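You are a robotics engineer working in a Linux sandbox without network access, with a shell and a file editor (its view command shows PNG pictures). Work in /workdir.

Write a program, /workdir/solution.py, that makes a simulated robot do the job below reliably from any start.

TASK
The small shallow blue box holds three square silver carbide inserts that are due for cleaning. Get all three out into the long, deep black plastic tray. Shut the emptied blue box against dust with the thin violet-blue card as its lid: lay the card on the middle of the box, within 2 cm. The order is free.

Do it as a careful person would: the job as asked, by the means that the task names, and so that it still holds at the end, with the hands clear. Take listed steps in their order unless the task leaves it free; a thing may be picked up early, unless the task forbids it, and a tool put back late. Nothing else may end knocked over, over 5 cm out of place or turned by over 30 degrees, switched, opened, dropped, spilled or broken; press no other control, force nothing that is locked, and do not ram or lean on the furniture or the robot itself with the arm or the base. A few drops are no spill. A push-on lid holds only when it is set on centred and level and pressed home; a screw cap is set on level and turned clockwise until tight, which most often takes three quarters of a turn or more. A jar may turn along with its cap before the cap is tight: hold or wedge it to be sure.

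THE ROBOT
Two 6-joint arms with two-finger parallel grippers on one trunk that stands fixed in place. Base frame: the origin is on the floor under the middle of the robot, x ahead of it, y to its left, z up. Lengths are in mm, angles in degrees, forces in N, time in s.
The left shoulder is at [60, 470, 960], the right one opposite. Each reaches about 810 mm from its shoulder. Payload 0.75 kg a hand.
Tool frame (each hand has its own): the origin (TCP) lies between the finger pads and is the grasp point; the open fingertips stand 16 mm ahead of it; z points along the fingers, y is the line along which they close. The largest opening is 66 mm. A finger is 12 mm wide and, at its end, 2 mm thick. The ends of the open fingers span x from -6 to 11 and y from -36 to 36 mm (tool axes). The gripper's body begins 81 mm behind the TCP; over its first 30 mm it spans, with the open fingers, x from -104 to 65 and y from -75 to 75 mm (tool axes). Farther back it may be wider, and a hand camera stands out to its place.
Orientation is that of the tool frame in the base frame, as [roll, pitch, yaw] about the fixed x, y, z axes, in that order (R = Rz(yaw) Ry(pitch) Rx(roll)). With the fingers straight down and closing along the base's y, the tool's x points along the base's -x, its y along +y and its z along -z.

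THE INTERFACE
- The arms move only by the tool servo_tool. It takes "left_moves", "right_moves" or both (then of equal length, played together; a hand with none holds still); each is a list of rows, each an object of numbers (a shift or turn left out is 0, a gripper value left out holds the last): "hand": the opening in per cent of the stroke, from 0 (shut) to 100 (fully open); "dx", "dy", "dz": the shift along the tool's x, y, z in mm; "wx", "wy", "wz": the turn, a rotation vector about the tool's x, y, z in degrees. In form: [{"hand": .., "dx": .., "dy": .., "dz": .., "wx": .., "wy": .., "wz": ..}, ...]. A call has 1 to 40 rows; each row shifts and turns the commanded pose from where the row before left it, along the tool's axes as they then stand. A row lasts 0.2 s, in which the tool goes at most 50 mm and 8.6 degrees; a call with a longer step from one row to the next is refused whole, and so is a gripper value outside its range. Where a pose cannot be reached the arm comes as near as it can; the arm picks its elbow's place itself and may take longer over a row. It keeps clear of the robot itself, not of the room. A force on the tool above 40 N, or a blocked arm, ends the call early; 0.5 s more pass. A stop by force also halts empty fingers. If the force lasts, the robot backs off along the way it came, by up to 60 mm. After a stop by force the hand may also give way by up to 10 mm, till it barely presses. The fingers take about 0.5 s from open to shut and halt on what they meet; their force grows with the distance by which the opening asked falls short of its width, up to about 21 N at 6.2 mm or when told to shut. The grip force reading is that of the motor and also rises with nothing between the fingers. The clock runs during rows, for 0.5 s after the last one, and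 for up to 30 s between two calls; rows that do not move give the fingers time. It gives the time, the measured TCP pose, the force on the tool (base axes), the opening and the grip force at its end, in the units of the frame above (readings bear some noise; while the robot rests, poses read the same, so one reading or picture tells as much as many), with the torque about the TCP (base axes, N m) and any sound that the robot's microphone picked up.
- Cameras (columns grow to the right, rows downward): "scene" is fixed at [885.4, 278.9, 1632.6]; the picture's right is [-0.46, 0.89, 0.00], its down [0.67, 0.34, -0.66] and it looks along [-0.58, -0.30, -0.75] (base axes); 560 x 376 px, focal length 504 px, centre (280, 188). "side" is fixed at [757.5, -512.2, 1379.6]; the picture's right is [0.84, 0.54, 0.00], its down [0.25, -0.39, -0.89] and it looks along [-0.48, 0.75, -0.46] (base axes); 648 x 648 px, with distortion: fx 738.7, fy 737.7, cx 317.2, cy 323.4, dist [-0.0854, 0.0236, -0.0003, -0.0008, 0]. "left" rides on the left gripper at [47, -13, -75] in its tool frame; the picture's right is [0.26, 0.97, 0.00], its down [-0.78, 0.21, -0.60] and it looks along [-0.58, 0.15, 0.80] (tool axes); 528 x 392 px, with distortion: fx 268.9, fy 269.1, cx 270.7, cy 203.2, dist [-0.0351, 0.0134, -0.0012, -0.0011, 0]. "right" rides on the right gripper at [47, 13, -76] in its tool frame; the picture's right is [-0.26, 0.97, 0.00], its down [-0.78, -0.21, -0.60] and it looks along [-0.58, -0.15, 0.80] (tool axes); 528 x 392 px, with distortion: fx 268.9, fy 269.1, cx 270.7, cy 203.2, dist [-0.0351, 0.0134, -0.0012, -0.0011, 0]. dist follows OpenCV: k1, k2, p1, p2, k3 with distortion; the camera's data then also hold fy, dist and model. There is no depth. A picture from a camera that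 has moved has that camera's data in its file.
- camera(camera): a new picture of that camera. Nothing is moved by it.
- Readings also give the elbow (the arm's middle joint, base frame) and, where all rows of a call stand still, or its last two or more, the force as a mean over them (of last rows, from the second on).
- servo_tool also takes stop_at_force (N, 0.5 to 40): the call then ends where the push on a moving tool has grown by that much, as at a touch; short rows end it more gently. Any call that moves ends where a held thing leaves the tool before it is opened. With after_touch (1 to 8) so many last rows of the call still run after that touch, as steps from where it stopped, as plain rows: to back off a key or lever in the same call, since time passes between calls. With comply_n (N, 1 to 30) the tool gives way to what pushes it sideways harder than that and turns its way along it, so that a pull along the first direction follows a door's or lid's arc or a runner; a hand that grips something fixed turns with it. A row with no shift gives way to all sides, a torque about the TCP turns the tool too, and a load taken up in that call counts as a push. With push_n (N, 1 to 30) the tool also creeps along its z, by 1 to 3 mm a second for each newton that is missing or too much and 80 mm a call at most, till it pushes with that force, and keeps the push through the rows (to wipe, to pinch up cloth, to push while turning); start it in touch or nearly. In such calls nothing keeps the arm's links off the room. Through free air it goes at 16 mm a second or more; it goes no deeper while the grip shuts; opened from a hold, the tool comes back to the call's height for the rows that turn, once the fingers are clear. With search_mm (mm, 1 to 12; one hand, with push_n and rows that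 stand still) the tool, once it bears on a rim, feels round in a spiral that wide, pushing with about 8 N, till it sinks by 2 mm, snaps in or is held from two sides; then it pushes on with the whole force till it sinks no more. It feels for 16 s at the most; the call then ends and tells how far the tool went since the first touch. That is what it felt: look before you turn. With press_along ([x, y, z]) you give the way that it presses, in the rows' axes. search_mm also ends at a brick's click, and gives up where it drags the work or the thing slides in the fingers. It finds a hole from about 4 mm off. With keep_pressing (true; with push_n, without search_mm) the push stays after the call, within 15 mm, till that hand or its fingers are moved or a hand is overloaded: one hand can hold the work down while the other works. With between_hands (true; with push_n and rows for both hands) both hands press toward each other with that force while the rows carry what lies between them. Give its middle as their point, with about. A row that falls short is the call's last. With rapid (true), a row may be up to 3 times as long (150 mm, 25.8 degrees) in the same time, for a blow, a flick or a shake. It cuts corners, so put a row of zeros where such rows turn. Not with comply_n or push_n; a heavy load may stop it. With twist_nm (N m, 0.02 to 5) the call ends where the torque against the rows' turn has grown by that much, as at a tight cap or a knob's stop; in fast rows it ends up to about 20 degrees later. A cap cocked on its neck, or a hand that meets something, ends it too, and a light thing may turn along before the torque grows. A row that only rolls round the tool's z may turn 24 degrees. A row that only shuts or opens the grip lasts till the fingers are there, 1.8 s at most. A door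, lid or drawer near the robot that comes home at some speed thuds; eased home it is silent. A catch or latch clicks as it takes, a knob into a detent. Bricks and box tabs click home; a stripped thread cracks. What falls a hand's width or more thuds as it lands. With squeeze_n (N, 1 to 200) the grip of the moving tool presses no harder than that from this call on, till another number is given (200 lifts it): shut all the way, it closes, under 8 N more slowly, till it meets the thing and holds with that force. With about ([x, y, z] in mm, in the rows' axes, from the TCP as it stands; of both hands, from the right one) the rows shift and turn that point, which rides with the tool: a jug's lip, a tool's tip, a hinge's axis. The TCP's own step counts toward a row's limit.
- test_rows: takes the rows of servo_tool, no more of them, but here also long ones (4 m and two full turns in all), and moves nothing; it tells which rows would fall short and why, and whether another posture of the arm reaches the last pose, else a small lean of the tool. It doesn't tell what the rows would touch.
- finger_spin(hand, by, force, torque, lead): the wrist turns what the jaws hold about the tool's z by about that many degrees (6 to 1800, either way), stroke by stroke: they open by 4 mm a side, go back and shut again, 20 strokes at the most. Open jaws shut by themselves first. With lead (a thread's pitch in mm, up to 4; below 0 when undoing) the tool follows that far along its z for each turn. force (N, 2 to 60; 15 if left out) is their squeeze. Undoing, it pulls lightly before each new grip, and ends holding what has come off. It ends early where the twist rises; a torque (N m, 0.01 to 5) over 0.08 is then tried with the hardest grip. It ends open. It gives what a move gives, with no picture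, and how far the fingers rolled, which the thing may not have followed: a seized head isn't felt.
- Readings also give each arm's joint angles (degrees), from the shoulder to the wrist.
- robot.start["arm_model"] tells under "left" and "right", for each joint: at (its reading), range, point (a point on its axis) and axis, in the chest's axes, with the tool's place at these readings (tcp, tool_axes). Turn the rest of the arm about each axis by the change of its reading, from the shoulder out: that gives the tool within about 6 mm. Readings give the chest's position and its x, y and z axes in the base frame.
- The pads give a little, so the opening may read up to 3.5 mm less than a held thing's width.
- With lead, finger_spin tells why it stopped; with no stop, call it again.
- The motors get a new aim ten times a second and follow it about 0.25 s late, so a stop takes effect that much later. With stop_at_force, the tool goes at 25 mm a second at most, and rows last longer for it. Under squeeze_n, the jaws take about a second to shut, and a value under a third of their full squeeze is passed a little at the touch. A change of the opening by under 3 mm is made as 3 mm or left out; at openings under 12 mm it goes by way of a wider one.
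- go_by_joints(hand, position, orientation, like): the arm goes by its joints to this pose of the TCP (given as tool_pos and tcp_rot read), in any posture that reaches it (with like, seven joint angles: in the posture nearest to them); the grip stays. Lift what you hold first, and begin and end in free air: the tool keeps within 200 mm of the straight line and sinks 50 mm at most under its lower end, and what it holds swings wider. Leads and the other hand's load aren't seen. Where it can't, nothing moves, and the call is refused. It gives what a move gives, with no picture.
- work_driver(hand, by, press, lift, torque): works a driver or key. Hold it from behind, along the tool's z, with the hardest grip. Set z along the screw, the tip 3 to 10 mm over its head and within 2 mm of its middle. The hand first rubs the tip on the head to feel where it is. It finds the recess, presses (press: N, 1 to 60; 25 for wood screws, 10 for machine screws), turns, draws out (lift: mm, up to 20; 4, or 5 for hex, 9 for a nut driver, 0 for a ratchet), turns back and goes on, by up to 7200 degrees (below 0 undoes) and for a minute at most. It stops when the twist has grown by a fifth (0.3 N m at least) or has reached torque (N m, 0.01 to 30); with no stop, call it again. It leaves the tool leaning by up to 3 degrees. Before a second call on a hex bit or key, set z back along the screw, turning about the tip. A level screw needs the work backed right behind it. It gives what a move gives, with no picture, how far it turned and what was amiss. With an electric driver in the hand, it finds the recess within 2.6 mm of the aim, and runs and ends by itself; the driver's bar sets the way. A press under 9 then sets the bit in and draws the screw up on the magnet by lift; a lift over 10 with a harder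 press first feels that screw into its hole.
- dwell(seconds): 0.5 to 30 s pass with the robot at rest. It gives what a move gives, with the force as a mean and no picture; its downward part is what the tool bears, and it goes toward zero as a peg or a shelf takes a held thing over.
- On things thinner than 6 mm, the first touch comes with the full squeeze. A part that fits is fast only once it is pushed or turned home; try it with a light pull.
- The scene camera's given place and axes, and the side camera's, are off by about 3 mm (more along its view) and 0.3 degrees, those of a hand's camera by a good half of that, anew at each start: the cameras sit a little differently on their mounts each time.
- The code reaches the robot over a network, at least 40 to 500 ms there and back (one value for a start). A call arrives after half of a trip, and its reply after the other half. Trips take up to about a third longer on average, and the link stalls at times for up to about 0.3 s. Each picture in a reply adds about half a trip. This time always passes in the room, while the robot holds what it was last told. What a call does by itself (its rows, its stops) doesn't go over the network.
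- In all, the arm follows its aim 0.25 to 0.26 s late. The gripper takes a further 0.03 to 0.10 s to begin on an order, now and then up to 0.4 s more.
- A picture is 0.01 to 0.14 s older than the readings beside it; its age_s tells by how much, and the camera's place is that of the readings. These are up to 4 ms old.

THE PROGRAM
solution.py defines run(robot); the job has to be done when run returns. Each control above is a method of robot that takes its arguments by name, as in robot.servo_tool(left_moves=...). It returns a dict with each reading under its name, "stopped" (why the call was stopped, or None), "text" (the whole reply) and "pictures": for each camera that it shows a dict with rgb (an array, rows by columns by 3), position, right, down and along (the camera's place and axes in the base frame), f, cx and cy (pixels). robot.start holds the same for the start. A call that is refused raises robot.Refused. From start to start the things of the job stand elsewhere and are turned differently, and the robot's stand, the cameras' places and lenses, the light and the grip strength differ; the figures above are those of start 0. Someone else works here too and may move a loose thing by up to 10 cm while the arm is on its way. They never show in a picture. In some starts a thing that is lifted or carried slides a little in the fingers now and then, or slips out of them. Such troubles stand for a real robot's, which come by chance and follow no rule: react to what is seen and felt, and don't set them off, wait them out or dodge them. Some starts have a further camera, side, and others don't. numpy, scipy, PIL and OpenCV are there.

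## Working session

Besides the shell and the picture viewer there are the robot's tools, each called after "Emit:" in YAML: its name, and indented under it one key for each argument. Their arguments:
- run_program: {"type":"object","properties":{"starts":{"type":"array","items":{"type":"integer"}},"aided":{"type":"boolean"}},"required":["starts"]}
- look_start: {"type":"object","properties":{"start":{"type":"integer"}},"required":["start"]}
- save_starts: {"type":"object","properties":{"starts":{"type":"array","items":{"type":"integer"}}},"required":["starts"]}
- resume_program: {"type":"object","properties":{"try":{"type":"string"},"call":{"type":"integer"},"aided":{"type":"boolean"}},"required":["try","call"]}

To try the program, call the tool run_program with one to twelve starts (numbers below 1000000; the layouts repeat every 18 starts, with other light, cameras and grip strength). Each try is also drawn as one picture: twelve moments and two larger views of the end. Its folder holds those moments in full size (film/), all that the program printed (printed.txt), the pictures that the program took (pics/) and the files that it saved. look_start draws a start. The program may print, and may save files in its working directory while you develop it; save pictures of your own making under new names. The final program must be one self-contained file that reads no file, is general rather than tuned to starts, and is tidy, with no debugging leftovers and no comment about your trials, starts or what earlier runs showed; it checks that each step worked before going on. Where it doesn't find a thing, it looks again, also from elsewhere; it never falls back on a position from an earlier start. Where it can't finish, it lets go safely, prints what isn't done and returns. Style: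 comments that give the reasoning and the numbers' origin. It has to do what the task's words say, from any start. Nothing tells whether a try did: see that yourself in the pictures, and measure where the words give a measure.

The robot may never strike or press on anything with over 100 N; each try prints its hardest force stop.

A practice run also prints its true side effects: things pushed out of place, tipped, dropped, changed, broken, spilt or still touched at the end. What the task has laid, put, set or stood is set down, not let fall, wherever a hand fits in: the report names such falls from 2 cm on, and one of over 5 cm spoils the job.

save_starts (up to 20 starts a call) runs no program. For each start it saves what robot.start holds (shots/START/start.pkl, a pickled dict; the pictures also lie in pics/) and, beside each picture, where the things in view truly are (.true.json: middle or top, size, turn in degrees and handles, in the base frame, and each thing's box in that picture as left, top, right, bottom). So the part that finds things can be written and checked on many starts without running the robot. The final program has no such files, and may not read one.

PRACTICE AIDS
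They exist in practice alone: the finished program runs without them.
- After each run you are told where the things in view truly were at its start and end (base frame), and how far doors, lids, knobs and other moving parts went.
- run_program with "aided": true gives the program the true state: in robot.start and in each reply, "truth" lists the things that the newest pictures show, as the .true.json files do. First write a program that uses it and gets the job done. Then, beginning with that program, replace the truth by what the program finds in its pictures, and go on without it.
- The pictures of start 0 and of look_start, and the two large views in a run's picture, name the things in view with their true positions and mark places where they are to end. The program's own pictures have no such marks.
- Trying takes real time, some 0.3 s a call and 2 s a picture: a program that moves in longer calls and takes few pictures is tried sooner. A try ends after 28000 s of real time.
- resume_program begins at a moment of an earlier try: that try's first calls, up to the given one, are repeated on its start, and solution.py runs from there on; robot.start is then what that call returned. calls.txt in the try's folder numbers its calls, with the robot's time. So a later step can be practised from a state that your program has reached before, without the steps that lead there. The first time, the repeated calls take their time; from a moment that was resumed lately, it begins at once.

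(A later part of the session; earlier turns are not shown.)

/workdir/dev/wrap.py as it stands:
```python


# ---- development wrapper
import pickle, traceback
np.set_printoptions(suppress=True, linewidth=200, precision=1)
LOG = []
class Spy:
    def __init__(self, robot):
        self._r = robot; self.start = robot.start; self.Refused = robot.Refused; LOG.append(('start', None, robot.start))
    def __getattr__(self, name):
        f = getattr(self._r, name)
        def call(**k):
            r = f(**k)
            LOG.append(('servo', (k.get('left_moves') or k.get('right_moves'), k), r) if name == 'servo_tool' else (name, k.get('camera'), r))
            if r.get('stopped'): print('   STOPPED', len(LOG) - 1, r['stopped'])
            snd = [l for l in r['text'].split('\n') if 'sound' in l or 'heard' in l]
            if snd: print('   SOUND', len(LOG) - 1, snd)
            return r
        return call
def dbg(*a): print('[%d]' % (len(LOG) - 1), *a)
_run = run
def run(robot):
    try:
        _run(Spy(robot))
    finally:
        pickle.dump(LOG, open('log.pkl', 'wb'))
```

```bash
cd /workdir && cat build.sh && wc -l src/*.py dev/wrap.py && cat src/a_head.py src/b_vision.py
```

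```text
#!/bin/bash
# ./build.sh dev | final | <extra files>
cd /workdir; S="src/a_head.py src/b_vision.py src/c_finger.py src/d_arm.py src/e_plan.py src/f_job.py"
if [ "$1" = final ]; then cat $S | grep -v '# DEV$' > solution.py
elif [ "$1" = dev ]; then cat $S dev/wrap.py > solution.py
else cat $S "$@" dev/wrap.py > solution.py; fi
python3 -m py_compile solution.py; date
   51 src/a_head.py
  314 src/b_vision.py
   80 src/c_finger.py
  295 src/d_arm.py
  108 src/e_plan.py
  443 src/f_job.py
   26 dev/wrap.py
 1317 total
"""Move three carbide inserts from the blue box into the black tray, then shut the box with the card.

Units are mm, degrees, N and s; places are in the base frame unless a comment says otherwise.
"""
from functools import cache
from itertools import pairwise, product

import cv2
import numpy as np
from scipy.spatial.transform import Rotation

UP = np.array([0.0, 0.0, 1.0])


class Trouble(Exception):
    """A step that didn't work."""


# ---------------------------------------------------------------- geometry

def turn(vector):
    """Rotation matrix of a rotation vector in degrees."""
    return cv2.Rodrigues(np.radians(np.array(vector, float)))[0]


def turn_of(matrix):
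    """Rotation vector, in degrees, of a rotation matrix."""
    return Rotation.from_matrix(matrix).as_rotvec(degrees=True)


def unit(vector):
    return vector / max(np.linalg.norm(vector), 1e-9)


def heading(yaw):
    """Level unit vector at this angle from the base's x."""
    return np.array([np.cos(np.radians(yaw)), np.sin(np.radians(yaw)), 0.0])


def wrap(angle, period):
    """The angle brought into +-period/2."""
    return (angle + period / 2) % period - period / 2


def rounded_outline(length, width, radius, z):
    """Points round a rectangle with rounded corners, its length along x."""
    points = []
    for start, sx, sy in ((0, 1, 1), (90, -1, 1), (180, -1, -1), (270, 1, -1)):
        corner = np.array([sx * (length / 2 - radius), sy * (width / 2 - radius), z])
        points += [corner + radius * heading(start + a) for a in (0, 30, 60, 90)]
    return np.array(points)


# ---------------------------------------------------------------- the things

class Kind:
    """Outer measures of a thing, and the convex hull that gives its outline in a picture."""

    def __init__(self, name, length, width, height, corner):
        self.name, self.length, self.width, self.height, self.corner = name, length, width, height, corner
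        self.hull = np.vstack([rounded_outline(length, width, corner, z) for z in (0.0, height)])
        self.period = 90 if length == width else 180


# Measures of the things, with corner radii read off close-up pictures.
BOX = Kind("box", 85.0, 60.0, 16.0, 4.0)
TRAY = Kind("tray", 250.0, 108.0, 69.0, 16.0)
CARD = Kind("card", 96.0, 54.0, 4.0, 0.5)
INSERT = Kind("insert", 15.0, 15.0, 2.4, 0.1)
WALL = 4.0          # the floors of box and tray are this thick, and their walls no thicker


class Thing:
    """A thing standing level: the middle of its underside and the heading of its length."""

    def __init__(self, kind, foot, yaw, score=0.0):
        self.kind, self.foot, self.yaw, self.score = kind, np.array(foot, float), float(yaw), score

    def to_base(self, points):
        return np.asarray(points, float) @ turn(UP * self.yaw).T + self.foot

    def to_own(self, points):
        return (np.asarray(points, float) - self.foot) @ turn(UP * self.yaw)

    def corners(self):
        return self.to_base(self.kind.hull)

    def outside(self, points):
        """Level distance from the thing's outline; below 0 within it."""
        k = self.kind
        beyond = np.abs(self.to_own(points)[..., :2]) - [k.length / 2 - k.corner, k.width / 2 - k.corner]
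        return np.linalg.norm(np.maximum(beyond, 0), axis=-1) + np.minimum(beyond.max(-1), 0) - k.corner

    def distance(self, other):
        return np.linalg.norm((self.foot - other.foot)[:2])

    def shifted(self, by):
        return Thing(self.kind, self.foot + by, self.yaw, self.score)

    def at_height(self, z):
        return self.shifted(UP * (z - self.foot[2]))

    def turned_like(self, other):
        """The same thing, told by that one of its equal headings which is nearest to the other's."""
        return Thing(self.kind, self.foot, other.yaw + wrap(self.yaw - other.yaw, self.kind.period), self.score)

    def __repr__(self):
        return "%s at (%.1f, %.1f, %.1f), turned %.1f" % (self.kind.name, *self.foot, self.yaw)


# ---------------------------------------------------------------- seeing

class View:
    """A picture with its camera. `hidden` marks the pixels where something known stands in the way."""

    def __init__(self, picture):
        self.rgb = np.ascontiguousarray(picture["rgb"], np.uint8)
        self.position = np.array(picture["position"], float)
        axes = np.column_stack([picture["right"], picture["down"], picture["along"]])
        self.axes = Rotation.from_matrix(axes).as_matrix()
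        self.focal = np.array([picture["f"], picture.get("fy", picture["f"])], float)
        self.centre = np.array([picture["cx"], picture["cy"]], float)
        self.dist = np.array(picture.get("dist", np.zeros(5)), float)
        self.smooth = cv2.GaussianBlur(self.rgb.astype(np.float32), (0, 0), 0.7)
        self.hidden = np.zeros(self.rgb.shape[:2], np.uint8)

    def project(self, points):
        local = (np.asarray(points, float) - self.position) @ self.axes
        depth = np.maximum(local[..., 2], 1.0)
        x, y = local[..., 0] / depth, local[..., 1] / depth
        # The lens polynomial holds only within the picture, whose corners lie at r^2 = 1.7 at most.
        r2 = np.minimum(x * x + y * y, 2.0)
        k1, k2, p1, p2, k3 = self.dist
        gain = 1 + r2 * (k1 + r2 * (k2 + r2 * k3))
        xy = np.clip(x * y, -1, 1)
        u = x * gain + 2 * p1 * xy + p2 * (r2 + 2 * np.minimum(x * x, r2))
        v = y * gain + 2 * p2 * xy + p1 * (r2 + 2 * np.minimum(y * y, r2))
        return np.stack([u, v], -1) * self.focal + self.centre

    def hide(self, points, margin):
        """Mark the convex hull of these points, grown by a margin in pixels, as hidden."""
        hull = cv2.convexHull(np.clip(self.project(points), -30000, 30000).astype(np.int32))
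        cv2.fillConvexPoly(self.hidden, hull, 1)
        cv2.polylines(self.hidden, [hull], True, 1, 2 * margin + 1)

    def shows(self, pixels):
        """Which of an array (rows, columns, 2) of pixel places are in the picture and not hidden."""
        return sample((self.hidden == 0).astype(np.float32), pixels) > 0.99

    def evidence(self, kind):
        """For each pixel: 1 has the thing's colour, -1 has not, 0 may be something in front of it."""
        hue, saturation, value = cv2.split(cv2.cvtColor(self.smooth, cv2.COLOR_RGB2HSV))
        # Under the room's lights the box has a hue of 212 to 217 degrees and the card of 236 to 261.
        # The tray and the robot are under half as bright as the bench, and greyer than its shadows.
        blue = (hue > 195) & (hue < 226) & (saturation > 0.27) & (value > 35)
        violet = (hue > 228) & (hue < 285) & (saturation > 0.13) & (value > 60)
        dark = (value < 0.6 * np.percentile(value, 98)) & ~blue & ~violet
        if kind is TRAY:
            votes = np.where(dark & (saturation * value < 0.27 * value + 6), 1.0, -1.0)
        else:
            votes = np.where(dark, 0.0, -1.0)
            patches = cv2.morphologyEx((blue if kind is BOX else violet).astype(np.uint8), cv2.MORPH_OPEN, np.ones((3, 3)))
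            # Filling each patch's hull counts the inserts as part of the box.
            for contour in cv2.findContours(patches, cv2.RETR_EXTERNAL, cv2.CHAIN_APPROX_SIMPLE)[0]:
                cv2.fillConvexPoly(votes, cv2.convexHull(contour), 1.0)
        return (votes * (self.hidden == 0)).astype(np.float32)

    def contrast(self, kind, ground=None, log=False):
        """A grey picture in which a thing is bright against its ground: the box, the tray or (None) the bench.

        On the log scale, in per cent, a contrast is the same in the hand's shadow and at any exposure.
        """
        if kind is TRAY:
            return 50 * cv2.GaussianBlur(self.evidence(TRAY), (0, 0), 1.0)
        red, _, blue = cv2.split(100 * np.log(self.smooth + 10) if log else self.smooth)
        if ground is TRAY:
            return blue
        return red - blue / 2 if ground is BOX else blue - red


def sample(image, pixels):
    """Values of an image at an array (rows, columns, 2) of pixel places; 0 outside it."""
    return cv2.remap(image, np.clip(pixels, -9000, 9000).astype(np.float32), None, cv2.INTER_LINEAR)


def level_grid(middle, reach, step):
    """Points of a level square grid round a middle; x grows with the column and y with the row."""
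    ticks = step * np.arange(-np.ceil(reach / step), np.ceil(reach / step) + 1)
    x, y = np.meshgrid(ticks, ticks)
    return np.stack([x, y, 0 * x], -1) + middle


def stencils(kind, yaw, step, band, hole=0.0):
    """Weights for the mean over a thing's footprint, and for the mean over a band round it."""
    grid = level_grid(np.zeros(3), np.hypot(kind.length, kind.width) / 2 + band, step)
    distance = Thing(kind, np.zeros(3), yaw).outside(grid)
    inner = np.clip(0.5 - distance / step, 0, 1)
    ring = np.clip(0.5 + (band - distance) / step, 0, 1) - inner
    inner *= np.linalg.norm(grid, axis=-1) >= hole
    return inner / inner.sum(), ring / ring.sum()


def footprint_votes(views, kind, grid):
    """The pictures' evidence that each grid point lies under a thing.

    That is so only if both the point and the one at the thing's height fall within its outline, so
    the lesser vote of the two levels gives the footprint without any smear from perspective.
    """
    votes = 0
    for view in views:
        evidence = view.evidence(kind)
        votes += np.minimum(*(sample(evidence, view.project(grid + UP * h)) for h in (0, kind.height)))
    return np.clip(votes, -1, 1)


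def locate(views, guess, reach, swing=90):
    """The best fit of a thing within `reach` and `swing` degrees of a guess; its score is the share seen."""
    kind = guess.kind
    step = kind.width / 30
    grid = level_grid(guess.foot, reach + 0.75 * kind.length, step)
    allowed = (np.abs(grid - guess.foot).max(-1) <= reach).astype(np.uint8)
    votes = footprint_votes(views, kind, grid)
    # The thing's colour may occur round it, but another colour can't on it: that counts the more.
    inside, around = np.minimum(votes, 2.5 * votes), np.maximum(votes, 0)
    # Where only a part shows, many places fit alike; a slight pull then keeps the guess.
    pull = 0.03 * np.linalg.norm(grid - guess.foot, axis=-1) / reach

    def best_at(yaw):
        inner, ring = stencils(kind, yaw, step, 5 * step)
        scores = cv2.filter2D(inside, -1, inner) - cv2.filter2D(around, -1, ring) - pull
        _, score, _, (column, row) = cv2.minMaxLoc(scores, allowed)
        return Thing(kind, grid[row, column], yaw, score)

    best = lambda yaws: max(map(best_at, yaws), key=lambda thing: thing.score)
    rough = best(guess.yaw + np.arange(-90, 90, 10)).yaw if swing > 10 else guess.yaw
    return best(rough + np.linspace(-1, 1, 9) * min(swing, 6))


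def contradicted(view, thing):
    """The share of a thing's visible footprint, its border left out, where another colour shows."""
    grid = level_grid(thing.foot, 0.6 * thing.kind.length, thing.kind.width / 30)
    votes = footprint_votes([view], thing.kind, grid)[thing.outside(grid) < -0.06 * thing.kind.width]
    return (votes < -0.5).sum() / max((np.abs(votes) > 0.5).sum(), 1)


def find_edges(image, pixels, normals, reach):
    """From each pixel, the steepest fall of the image along its normal: its place and its height."""
    offsets = np.arange(-reach, reach + 0.01, 0.25)
    line = pixels[:, None] + normals[:, None] * offsets[None, :, None]
    fall = sample(image, line - normals[:, None]) - sample(image, line + normals[:, None])
    peak = fall.max(1)
    # The centroid of the peak's upper part places the edge to about a tenth of a pixel.
    weight = np.maximum(fall - 0.6 * peak[:, None], 0) * (np.abs(offsets - offsets[fall.argmax(1), None]) < 2)
    shift = (weight * offsets).sum(1) / np.maximum(weight.sum(1), 1e-6)
    return pixels + normals * shift[:, None], peak


def fit_edges(project, start, spread, guess, edges, normals):
    """Parameters that bring projected points onto their edges, held to `start` within `spread`."""
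    x = guess.copy()
    misfit = lambda values: ((project(values) - edges) * normals).sum(1)
    for _ in range(5):
        error = misfit(x)
        slope = np.column_stack([(misfit(x + d) - error) / 0.01 for d in 0.01 * np.eye(len(x))])
        # Cauchy weights drop false edges. Neighbouring points share their errors, so each is
        # trusted to a pixel only.
        weight = 1 / (1 + (error / max(0.4, 1.5 * np.median(np.abs(error)))) ** 2)
        normal = slope.T @ (slope * weight[:, None]) + np.diag(spread ** -2.0)
        x -= np.linalg.solve(normal, slope.T @ (weight * error) + (x - start) / spread ** 2)
    return x, np.abs(misfit(x))


def edge_normals(view, points, ahead):
    """Normals in the picture of edges that run from each point toward the one ahead of it."""
    along = view.project(ahead) - view.project(points)
    return along[:, ::-1] * [1, -1] / np.maximum(np.linalg.norm(along, axis=1, keepdims=True), 1e-9)


def outline_points(view, corners):
    """Points about 3 px apart along the outline of a convex body, with outward normals in the picture."""
    pixels = view.project(corners)
    ring = cv2.convexHull(pixels.astype(np.float32), returnPoints=False).ravel()
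    points, ahead = [np.zeros((0, 3))], [np.zeros((0, 3))]
    for a, b in zip(ring, np.roll(ring, -1)):
        length = np.linalg.norm(pixels[b] - pixels[a])
        if length > 8:
            shares = np.linspace(0, 1, min(int(length / 3), 150) + 2)[1:-1, None]
            points.append(corners[a] + shares * (corners[b] - corners[a]))
            ahead.append(points[-1] + 0.001 * (corners[b] - corners[a]))
    return np.vstack(points), edge_normals(view, np.vstack(points), np.vstack(ahead))


def refine(view, thing, pivot, place=30.0, height=0.01, tilt=0.01, reaches=(10, 6, 3, 2), ground=None):
    """Fit a thing's outline to its edges in one picture, held to the guess within the given spreads.

    The thing stands level, so any tilt that the fit needs is an error in the hand's read
    orientation. Returns the thing, whose score is the share of its visible outline that was found,
    and the turn about the pivot that puts the view right.
    """
    image = view.contrast(thing.kind, ground)
    start = np.r_[thing.foot, thing.yaw, 0, 0]
    spread = np.array([place, place, height, place / 2, tilt, tilt])

    def as_seen(x, own):
        return (Thing(thing.kind, x[:3], x[3]).to_base(own) - pivot) @ turn([x[4], x[5], 0]) + pivot

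    x = start.copy()
    for reach in reaches:
        points, normals = outline_points(view, as_seen(x, thing.kind.hull))
        if len(points) < 12:
            break
        own = Thing(thing.kind, x[:3], x[3]).to_own((points - pivot) @ turn([x[4], x[5], 0]).T + pivot)
        edges, fall = find_edges(image, view.project(points), normals, reach)
        visible = view.shows(edges[:, None] + normals[:, None] * [[-3], [3]]).all(1)
        use = visible & (fall > 8)
        if use.sum() < 12:
            break
        x, error = fit_edges(lambda v: view.project(as_seen(v, own[use])), start, spread, x, edges[use], normals[use])
    else:
        # Inserts show whole; of the larger things a part will do.
        least = 0.8 if thing.kind is INSERT else 0.1 if thing.kind is TRAY else 0.35
        share = (error < reaches[-1] / 2).sum() / max(visible.sum(), least * len(points))
        return Thing(thing.kind, x[:3], x[3], share), turn([x[4], x[5], 0])
    return Thing(thing.kind, thing.foot, thing.yaw), np.eye(3)


# An insert stands out by about 70 % in the box or the tray and 25 % on the bench; over a third of that must show.
LEAST_CONTRAST = {BOX: 25, TRAY: 25, None: 9}


def find_inserts(view, ground, middle, reach):
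    """The inserts within reach of a middle, on the floor of the box or the tray or (ground None) on the bench."""
    kind = ground and ground.kind
    step = 0.75
    grid = level_grid(middle, reach + INSERT.length, step)
    pixels = view.project(grid + UP * INSERT.height)
    seen = view.shows(pixels)
    if ground:
        seen &= ground.outside(grid) < -WALL / 2
    allowed = seen & (np.abs(grid - middle).max(-1) <= reach)
    if not allowed.any():
        return []
    image = sample(view.contrast(INSERT, kind, log=True), pixels)
    blank = np.median(image[seen])
    image[~seen] = blank
    # The stencils leave out the countersunk hole, 9 mm across, through which the ground shows.
    weights = {yaw: np.subtract(*stencils(INSERT, yaw, step, 2.0, 4.5)) for yaw in range(0, 90, 10)}

    def best_at(yaw):
        _, score, _, (column, row) = cv2.minMaxLoc(cv2.filter2D(image, -1, weights[yaw]), allowed.astype(np.uint8))
        return Thing(INSERT, grid[row, column], yaw, score)

    found = []
    for _ in range(8):
        best = max(map(best_at, weights), key=lambda thing: thing.score)
        if best.score < LEAST_CONTRAST[kind]:
            break
        # Inserts may touch: blanking this one lets its neighbour stand out.
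        image[best.outside(grid) < 0.5] = blank
        allowed &= best.outside(grid) > 4
        insert, _ = refine(view, best, view.position, reaches=(3, 2), ground=kind)
        dbg('      cand', best, round(best.score), round(insert.score, 2))  # DEV
        if insert.score > 0.55:
            found.append(insert)
    return found
```

```bash
cd /workdir && cat src/c_finger.py src/d_arm.py
```

```text
# ---------------------------------------------------------------- the gripper

# Three edges of a fingertip that the hand camera sees against the work, triangulated from its
# pictures at several openings. Tool frame, with y counted outward from half the opening.
TIP_EDGES = np.array([[[7.8, 0.0, 16.0], [-2.0, 0.0, 16.0]],
                      [[-2.0, 0.0, 16.0], [-12.8, 3.0, -14.0]],
                      [[13.8, 15.2, -14.0], [7.8, 2.05, 16.0]]])
# The finger's corners at its tip, its knee and its root, in the same frame.
FINGER = np.array([[[7.8, 0, 16], [-2, 0, 16], [-2, 2, 16], [7.8, 2, 16]],
                   [[17, 4, -28], [-18, 4, -28], [-18, 21, -28], [17, 21, -28]],
                   [[27, 4, -52], [-27, 4, -52], [-27, 27, -52], [27, 27, -52]]], float)
# The finger's slide and the rail behind it, which fill the lower corners of the hand camera's pictures.
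SLIDE = np.array([[22, 45, -45], [-90, 20, -60], [-90, 120, -60], [0, 120, -45]], float)

# The middle between the two fingertips' ends: the point by which the hand is steered.
TIP = np.array([2.9, 0.0, 16.0])
TIP_HALF_WIDTH = 4.9
STROKE = 66.0
# The undersides of the gripper's rail, its middle, the camera and the housing opposite, within the
# given envelope (x from -104 to 65, y within 75): x from, x to, half width, z.
BODY_PARTS = ((-25, 25, 75, -78), (-30, 30, 50, -78), (40, 65, 25, -70), (-104, -30, 22, -81))
BODY = np.vstack([np.linspace(a, b, 2 + int(np.abs(np.subtract(a, b)).max() / 6))
                  for low, high, half, z in BODY_PARTS
                  for a, b in pairwise([(low, half, z), (high, half, z), (high, -half, z), (low, -half, z), (low, half, z)])]) - TIP


def on_finger(points, opening, side):
    """Tool-frame places of finger points, for the finger on the tool's +y (side 1) or -y (side -1)."""
    return (points + [0, opening / 2, 0]) * [1, side, 1]


@cache
def finger_points(opening):
    """Points on the fingers' surface, from TIP along the tool's axes, close enough to check clearances."""
    rings = [FINGER[0] + share * (FINGER[1] - FINGER[0]) for share in (0, 0.05, 0.15, 0.27, 0.4, 0.6, 0.8)]
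    rings += [FINGER[1] + share * (FINGER[2] - FINGER[1]) for share in (0, 0.25, 0.5, 0.75, 1)]
    rings += [FINGER[2] - [0, 0, back] for back in (8, 16)]
    rings = np.array(rings)
    finger = np.vstack([rings, (rings + np.roll(rings, 1, axis=1)) / 2]).reshape(-1, 3)
    return np.vstack([on_finger(finger, opening, -1), on_finger(finger, opening, 1)]) - TIP


def tip_edge_points(opening):
    """Points along the tip edges of both fingers, each with a second one a little farther along."""
    shares = np.linspace(0.12, 0.88, 10)[:, None]
    points, ahead = [], []
    for side in (-1, 1):
        for a, b in on_finger(TIP_EDGES, opening, side):
            points.append(a + shares * (b - a))
            ahead.append(points[-1] + 0.01 * side * (b - a))
    return np.vstack(points), np.vstack(ahead)


def calibrate(view, opening):
    """Shift and turn a view, given in the tool frame, till the fingertips lie on their edges.

    Returns the share of edge points that fit, on the finger where it is lower.
    """
    image = -view.smooth.max(2)
    points, ahead = tip_edge_points(opening)
    normals = -edge_normals(view, points, ahead)
    # The mount is known to about 2 mm, which is 6 px: first find the best shift within 15 px.
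    shifts = level_grid(np.zeros(3), 15, 1).reshape(-1, 1, 3)[..., :2]
    pixels = view.project(points) + shifts
    fall = sample(image, pixels - 2 * normals) - sample(image, pixels + 2 * normals)
    shift = shifts[np.clip(fall, -50, 50).sum(1).argmax()]
    moved = lambda x, p: (p - view.position - x[:3]) @ turn(x[3:]) + view.position
    x = np.zeros(6)
    for reach in (6, 3, 2):
        edges, height = find_edges(image, view.project(moved(x, points)) + shift, normals, reach)
        use, shift = height > 15, 0
        if use.sum() < 20:
            return 0.0
        x, error = fit_edges(lambda v: view.project(moved(v, points[use])), np.zeros(6),
                             np.array([4, 4, 4, 0.2, 0.2, 0.2]), x, edges[use], normals[use])
    view.position, view.axes = view.position + x[:3], turn(x[3:]) @ view.axes
    use[use] = error < 0.7
    return use.reshape(2, -1).mean(1).min()


# ---------------------------------------------------------------- the arms

class Pose:
    """The place of TIP, the heading of the tool's x, and a level rotation vector that tilts the hand."""

    def __init__(self, tip, yaw, tilt=(0, 0, 0)):
        self.tip, self.yaw, self.tilt = np.array(tip, float), float(yaw), np.array(tilt, float)
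        self.axes = turn(self.tilt) @ np.column_stack([heading(yaw), heading(yaw - 90), -UP])

    @classmethod
    def of(cls, tip, axes):
        axis = np.cross(-UP, axes[:, 2])
        tilt = unit(axis) * np.degrees(np.arccos(np.clip(-axes[2, 2], -1, 1)))
        x = turn(-tilt) @ axes[:, 0]
        return cls(tip, np.degrees(np.arctan2(x[1], x[0])), tilt)

    def shifted(self, by):
        return Pose(self.tip + by, self.yaw, self.tilt)

    def at_height(self, z):
        return self.shifted(UP * (z - self.tip[2]))

    def toward(self, other, share, swing=None):
        """The pose this share of the way to another, turning by `swing` or else the shorter way."""
        swing = wrap(other.yaw - self.yaw, 360) if swing is None else swing
        return Pose(self.tip + share * (other.tip - self.tip), self.yaw + share * swing,
                    self.tilt + share * (other.tilt - self.tilt))

    def distance(self, other):
        return np.linalg.norm((self.tip - other.tip)[:2])

    def to_base(self, points):
        return self.tip + points @ self.axes.T


class Chain:
    """Kinematics of one arm's six turning joints, from the robot's own arm model."""

    def __init__(self, start, side):
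        model = start["arm_model"][side]
        chest, frame = np.array(start["chest position"]), np.array(start["chest axes"])
        self.used = [i for i, (low, high) in enumerate(model["range"]) if high > low]
        self.rest = np.array(model["at"])[self.used]
        self.range = np.array(model["range"])[self.used]
        self.points = np.array(model["point"])[self.used] @ frame + chest
        self.hinges = np.array(model["axis"])[self.used] @ frame
        self.tcp = np.array(model["tcp"]) @ frame + chest
        self.axes = Rotation.from_matrix((np.array(model["tool_axes"]) @ frame).T).as_matrix()
        shoulder, elbow, wrist = self.points[[1, 2, 4]]
        self.shoulder, self.hand_length = shoulder, np.linalg.norm(self.tcp - wrist)
        self.stretch = np.linalg.norm(elbow - shoulder) + np.linalg.norm(wrist - elbow)

    def forward(self, joints):
        """The TCP's place and axes, and each joint's point and axis."""
        rotation, shift, points, hinges = np.eye(3), np.zeros(3), [], []
        for point, hinge, angle in zip(self.points, self.hinges, joints - self.rest):
            points.append(rotation @ point + shift)
            hinges.append(rotation @ hinge)
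            step = turn(hinge * angle)
            shift, rotation = shift + rotation @ (point - step @ point), rotation @ step
        return rotation @ self.tcp + shift, rotation @ self.axes, np.array(points), np.array(hinges)

    def inverse(self, tcp, axes, near):
        """Joint angles for a pose, found by damped Newton steps from a posture near it."""
        joints = np.array(near, float)
        for _ in range(50):
            place, rotation, points, hinges = self.forward(joints)
            error = np.r_[tcp - place, turn_of(axes @ rotation.T)]
            if np.abs(error).max() < 0.005:
                break
            slope = np.vstack([np.radians(np.cross(hinges, place - points)).T, hinges.T])
            step = np.linalg.solve(slope.T @ slope + 1e-3 * np.eye(6), slope.T @ error)
            joints += step * min(1.0, 15 / max(np.abs(step).max(), 1e-9))
        return joints


class Arm:
    """One arm, steered in joint space so that each joint's friction can be made up for."""

    # Friction holds a joint short of its aim. These are the leads that it needs going down and going
    # up, measured with slow sweeps; each free move improves them, within 0.6 degrees.
    LEADS = np.array([(-0.12, -1.9, -0.35, -0.05, -0.25, -0.25), (0.15, 0.4, 0.25, 0.15, 0.25, 0.15)])
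    # Errors that shift the fingertips by under 0.4 mm aren't worth a new aim.
    SMALL = np.array([0.04, 0.08, 0.06, 0.12, 0.1, 0.3])
    SHOULDER = np.eye(6)[1]

    def __init__(self, robot, side):
        self.robot, self.side = robot, side
        self.sign = 1 if side == "left" else -1
        self.chain = Chain(robot.start, side)
        self.lead = self.LEADS.copy()
        self.skew = np.eye(3)       # turns the read orientation into the true one
        self.levelled = False
        self.mounts = []            # (weight, place, axes) of the camera in the tool frame
        self.read(robot.start)
        self.aim = self.joints.copy()

    def read(self, reply):
        self.angles = reply[self.side + "_joint angles"]
        self.tcp = np.array(reply[self.side + "_tool_pos"], float)
        self.axes = Rotation.from_euler("xyz", reply[self.side + "_tcp_rot"], degrees=True).as_matrix()
        self.opening = reply[self.side + "_opening"]
        self.joints = self.chain.inverse(self.tcp, self.axes, np.array(self.angles)[self.chain.used])

    def pose(self):
        axes = self.skew @ self.axes
        return Pose.of(self.tcp + axes @ TIP, axes)

    # -- what the arm can reach

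    def bearing(self, point):
        return np.degrees(np.arctan2(*(point - self.chain.shoulder)[1::-1]))

    def twist(self, pose):
        """About the angle that the last joint needs: 0 with the tool's x toward the shoulder."""
        return wrap(pose.yaw - 180 - self.bearing(pose.tip), 360)

    def spare(self, pose):
        """How much farther the wrist could go with the elbow still bent by 26 degrees."""
        wrist = pose.tip - pose.axes @ TIP - self.chain.hand_length * self.skew.T @ pose.axes[:, 2]
        return self.chain.stretch * np.cos(np.radians(13)) - np.linalg.norm(wrist - self.chain.shoulder)

    def joints_for(self, pose, near):
        return self.chain.inverse(pose.tip - pose.axes @ TIP, self.skew.T @ pose.axes, near)

    def reaches(self, pose):
        if self.spare(pose) < 0:
            return False
        # Start from a half-bent arm that points at the pose.
        joints = self.joints_for(pose, np.array([-self.bearing(pose.tip), 35, 65, 0, 80, self.twist(pose)]))
        return np.all((joints > self.chain.range[:, 0] + 4) & (joints < self.chain.range[:, 1] - 4))

    def leaned(self, pose):
        """The pose, with the fingers pointing outward as much as is needed to reach it."""
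        outward = heading(self.bearing(pose.tip) - 90)
        for extra in range(50):
            tried = Pose(pose.tip, pose.yaw, pose.tilt + extra * outward)
            if self.spare(tried) >= 0:
                return tried
        raise Trouble("the %s arm can't reach (%.0f, %.0f, %.0f)" % (self.side, *pose.tip))

    def vantage(self, point, height):
        """A pose from which the camera sees a point just ahead of the fingertips.

        The camera goes on the side away from the shoulder, where leaning the hand for more reach
        turns its view down onto the work. 20 degrees are kept from the last joint's stop.
        """
        bearing = self.bearing(point)
        yaw = -self.sign * max(90, 20 - self.sign * bearing)
        for lean in range(0, 45, 3):
            pose = Pose(point, yaw, lean * heading(bearing - 90))
            pose = pose.shifted(pose.axes[:, 2] * height / pose.axes[2, 2] + 10 * heading(yaw))
            if self.spare(pose) > 10:
                break
        return pose

    # -- moving

    def send(self, aims, rest, opening=None, **options):
        """Play joint aims as rows of servo_tool, then stand still for `rest` rows."""
        rows = []
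        tcp, axes = self.chain.forward(self.aim)[:2]
        for aim in aims:
            next_tcp, next_axes = self.chain.forward(aim)[:2]
            rotation = turn_of(axes.T @ next_axes)
            # A change of lead can make a step longer than a row may be (50 mm, 8.6 degrees).
            parts = int(max(np.linalg.norm(next_tcp - tcp) / 48, np.linalg.norm(rotation) / 8.4)) + 1
            for part in range(parts):
                shift = (axes @ turn(rotation * part / parts)).T @ (next_tcp - tcp) / parts
                rows.append(dict(zip(("dx", "dy", "dz", "wx", "wy", "wz"), map(float, np.r_[shift, rotation / parts]))))
            tcp, axes, self.aim = next_tcp, next_axes, aim
        rows += [{"dx": 0.0} for _ in range(rest)]
        if opening is not None:
            rows[0]["hand"] = float(np.clip(100 * opening / STROKE, 0, 100))
        for first in range(0, len(rows), 40):
            reply = self.robot.servo_tool(**{self.side + "_moves": rows[first:first + 40]}, **options)
            self.read(reply)
            if reply["stopped"]:
                self.rebase()
                raise Trouble("a move was stopped: " + reply["stopped"])

    def rebase(self):
        """Rows count from the commanded pose, which a stop leaves unknown: command one outright."""
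        tcp, axes = self.tcp + 5 * UP, self.axes
        try:
            reply = self.robot.go_by_joints(hand=self.side, position=tcp.tolist(), like=list(self.angles),
                                            orientation=Rotation.from_matrix(axes).as_euler("xyz", degrees=True).tolist())
        except self.robot.Refused:
            self.aim = self.joints.copy()
            return
        self.read(reply)
        self.aim = self.joints.copy() if reply["stopped"] else self.chain.inverse(tcp, axes, self.joints)

    def drive(self, pose, speed, opening=None, free=True):
        """One straight move, at `speed` mm/s."""
        start = self.pose()
        # Turning by way of the last joint's middle keeps it off its stops.
        swing = self.twist(pose) - self.twist(start) + self.bearing(pose.tip) - self.bearing(start.tip)
        count = 1 + int(max(np.linalg.norm(pose.tip - start.tip) / (0.2 * speed),
                            (abs(swing) + np.linalg.norm(pose.tilt - start.tilt)) / 7))
        wanted, aim, aims = self.joints, self.aim, []
        expected, way = self.joints.copy(), np.zeros(6, int)
        for share in np.arange(1, count + 1) / count:
            wanted = self.joints_for(self.leaned(start.toward(pose, share, swing)), wanted)
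            moves = np.abs(wanted - expected) > self.SMALL
            way[moves] = np.sign(wanted - expected)[moves]
            expected[moves] = wanted[moves]
            aim = np.where(moves, wanted + np.where(way > 0, self.lead[1], self.lead[0]), aim)
            aims.append(aim)
        self.send(aims, 2, opening)
        if free:
            for joint in np.flatnonzero(way):
                self.lead[int(way[joint] > 0), joint] += 0.5 * (expected[joint] - self.joints[joint])
            self.lead = np.clip(self.lead, self.LEADS - 0.6, self.LEADS + 0.6)

    def go(self, pose, within=5.0, speed=150.0, opening=None):
        """Move through free air till the readings put the tip this near the pose (twice that in height)."""
        for _ in range(5):
            self.drive(pose, speed, opening)
            if np.linalg.norm((self.pose().tip - pose.tip) * [1, 1, 0.5]) < within:
                break

    def grip(self, opening, **options):
        self.send([], 4, opening, **options)

    def lower(self, floor, depth):
        """Let the tip down from just above `floor` till it bears lightly, or is `depth` below that.

        The force reading is mostly friction, so the touch is told from the tip's staying behind.
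        Only the shoulder turns: the other joints stay put, and with them the tip's place. Going
        down it lags 0.6 degrees at most; 0.9 without the tip sinking is a touch of a few newtons.
        """
        level, shoulder = self.pose().tip[2], self.joints[1]
        per_mm = np.degrees(1 / np.linalg.norm((self.tcp - self.chain.shoulder)[:2]))
        step = shoulder + 0.2 + per_mm * max(level - floor, 0) - self.aim[1]
        for _ in range(25):
            self.send([self.aim + step * self.SHOULDER], 2)
            step, z = 2 * per_mm, self.pose().tip[2]
            dbg('      lower z-floor %.1f' % (z - floor), self.pose().tip[:2], 'lag %.2f %.2f' % (self.aim[1] - shoulder, self.aim[1] - self.joints[1]))  # DEV
            if z < floor - depth:
                break
            if z < level - 0.7:
                level, shoulder = z, self.joints[1]
            elif self.aim[1] - shoulder > 0.9:
                return True
        return False

    # -- the hand camera

    def look(self, empty=True):
        """A picture from the hand camera, placed by the calibrated mount and the known skew."""
        view = View(self.robot.camera(camera=self.side)["pictures"][self.side])
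        view.position, view.axes = self.axes.T @ (view.position - self.tcp), self.axes.T @ view.axes
        if empty and self.opening > 18:
            share = calibrate(view, self.opening)
            if share > 0.5:
                # A wide opening measures the camera's distance best.
                self.mounts.append(((share * self.opening) ** 2, view.position, view.axes))
        if self.mounts:
            weights, places, axes = zip(*self.mounts)
            view.position = np.average(places, 0, weights)
            view.axes = Rotation.from_matrix(axes).mean(weights).as_matrix()
        for side in (-1, 1):
            finger = on_finger(FINGER, self.opening, side)
            view.hide(np.vstack(finger[:2]), 1)
            view.hide(np.vstack([*finger[1:], on_finger(SLIDE, self.opening, side)]), 2)
        axes = self.skew @ self.axes
        view.position, view.axes = self.tcp + axes @ view.position, axes @ view.axes
        return view

    def level_by(self, view, thing):
        """Fit a thing in this arm's view, and take from it the hand's true tilt. None if it doesn't fit.

        The readings are up to 6 degrees off at first; later that changes by about a degree with the posture.
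        """
        spread = 0.7 if self.levelled else 4.0
        fitted, correction = refine(view, thing, self.tcp, height=8.0, tilt=spread)
        dbg('    fit', fitted, '%.2f/%.2f' % (thing.score, fitted.score), turn_of(correction @ self.skew))  # DEV
        if fitted.score < 0.6 or np.linalg.norm(turn_of(correction)) > 3 + 2 * spread:
            return None
        self.skew, self.levelled = correction @ self.skew, True
        view.position, view.axes = self.tcp + correction @ (view.position - self.tcp), correction @ view.axes
        return fitted

    def hide_in(self, view):
        """Mark this arm, as a row of 80 mm cubes and the gripper's hull, as covering part of a fixed camera's picture."""
        points = self.chain.forward(self.joints)[2]
        cube = 40 * np.array(np.meshgrid(*[(-1, 1)] * 3)).reshape(3, -1).T
        for a, b in zip(points[[0, 2, 4]], points[[2, 4, 5]]):
            for centre in np.linspace(a, b, 10):
                if (centre - view.position) @ view.axes[:, 2] > 80:
                    view.hide(centre + cube, 1)
        view.hide(self.pose().to_base(np.vstack([finger_points(self.opening), BODY, BODY - 40 * UP])), 3)
```

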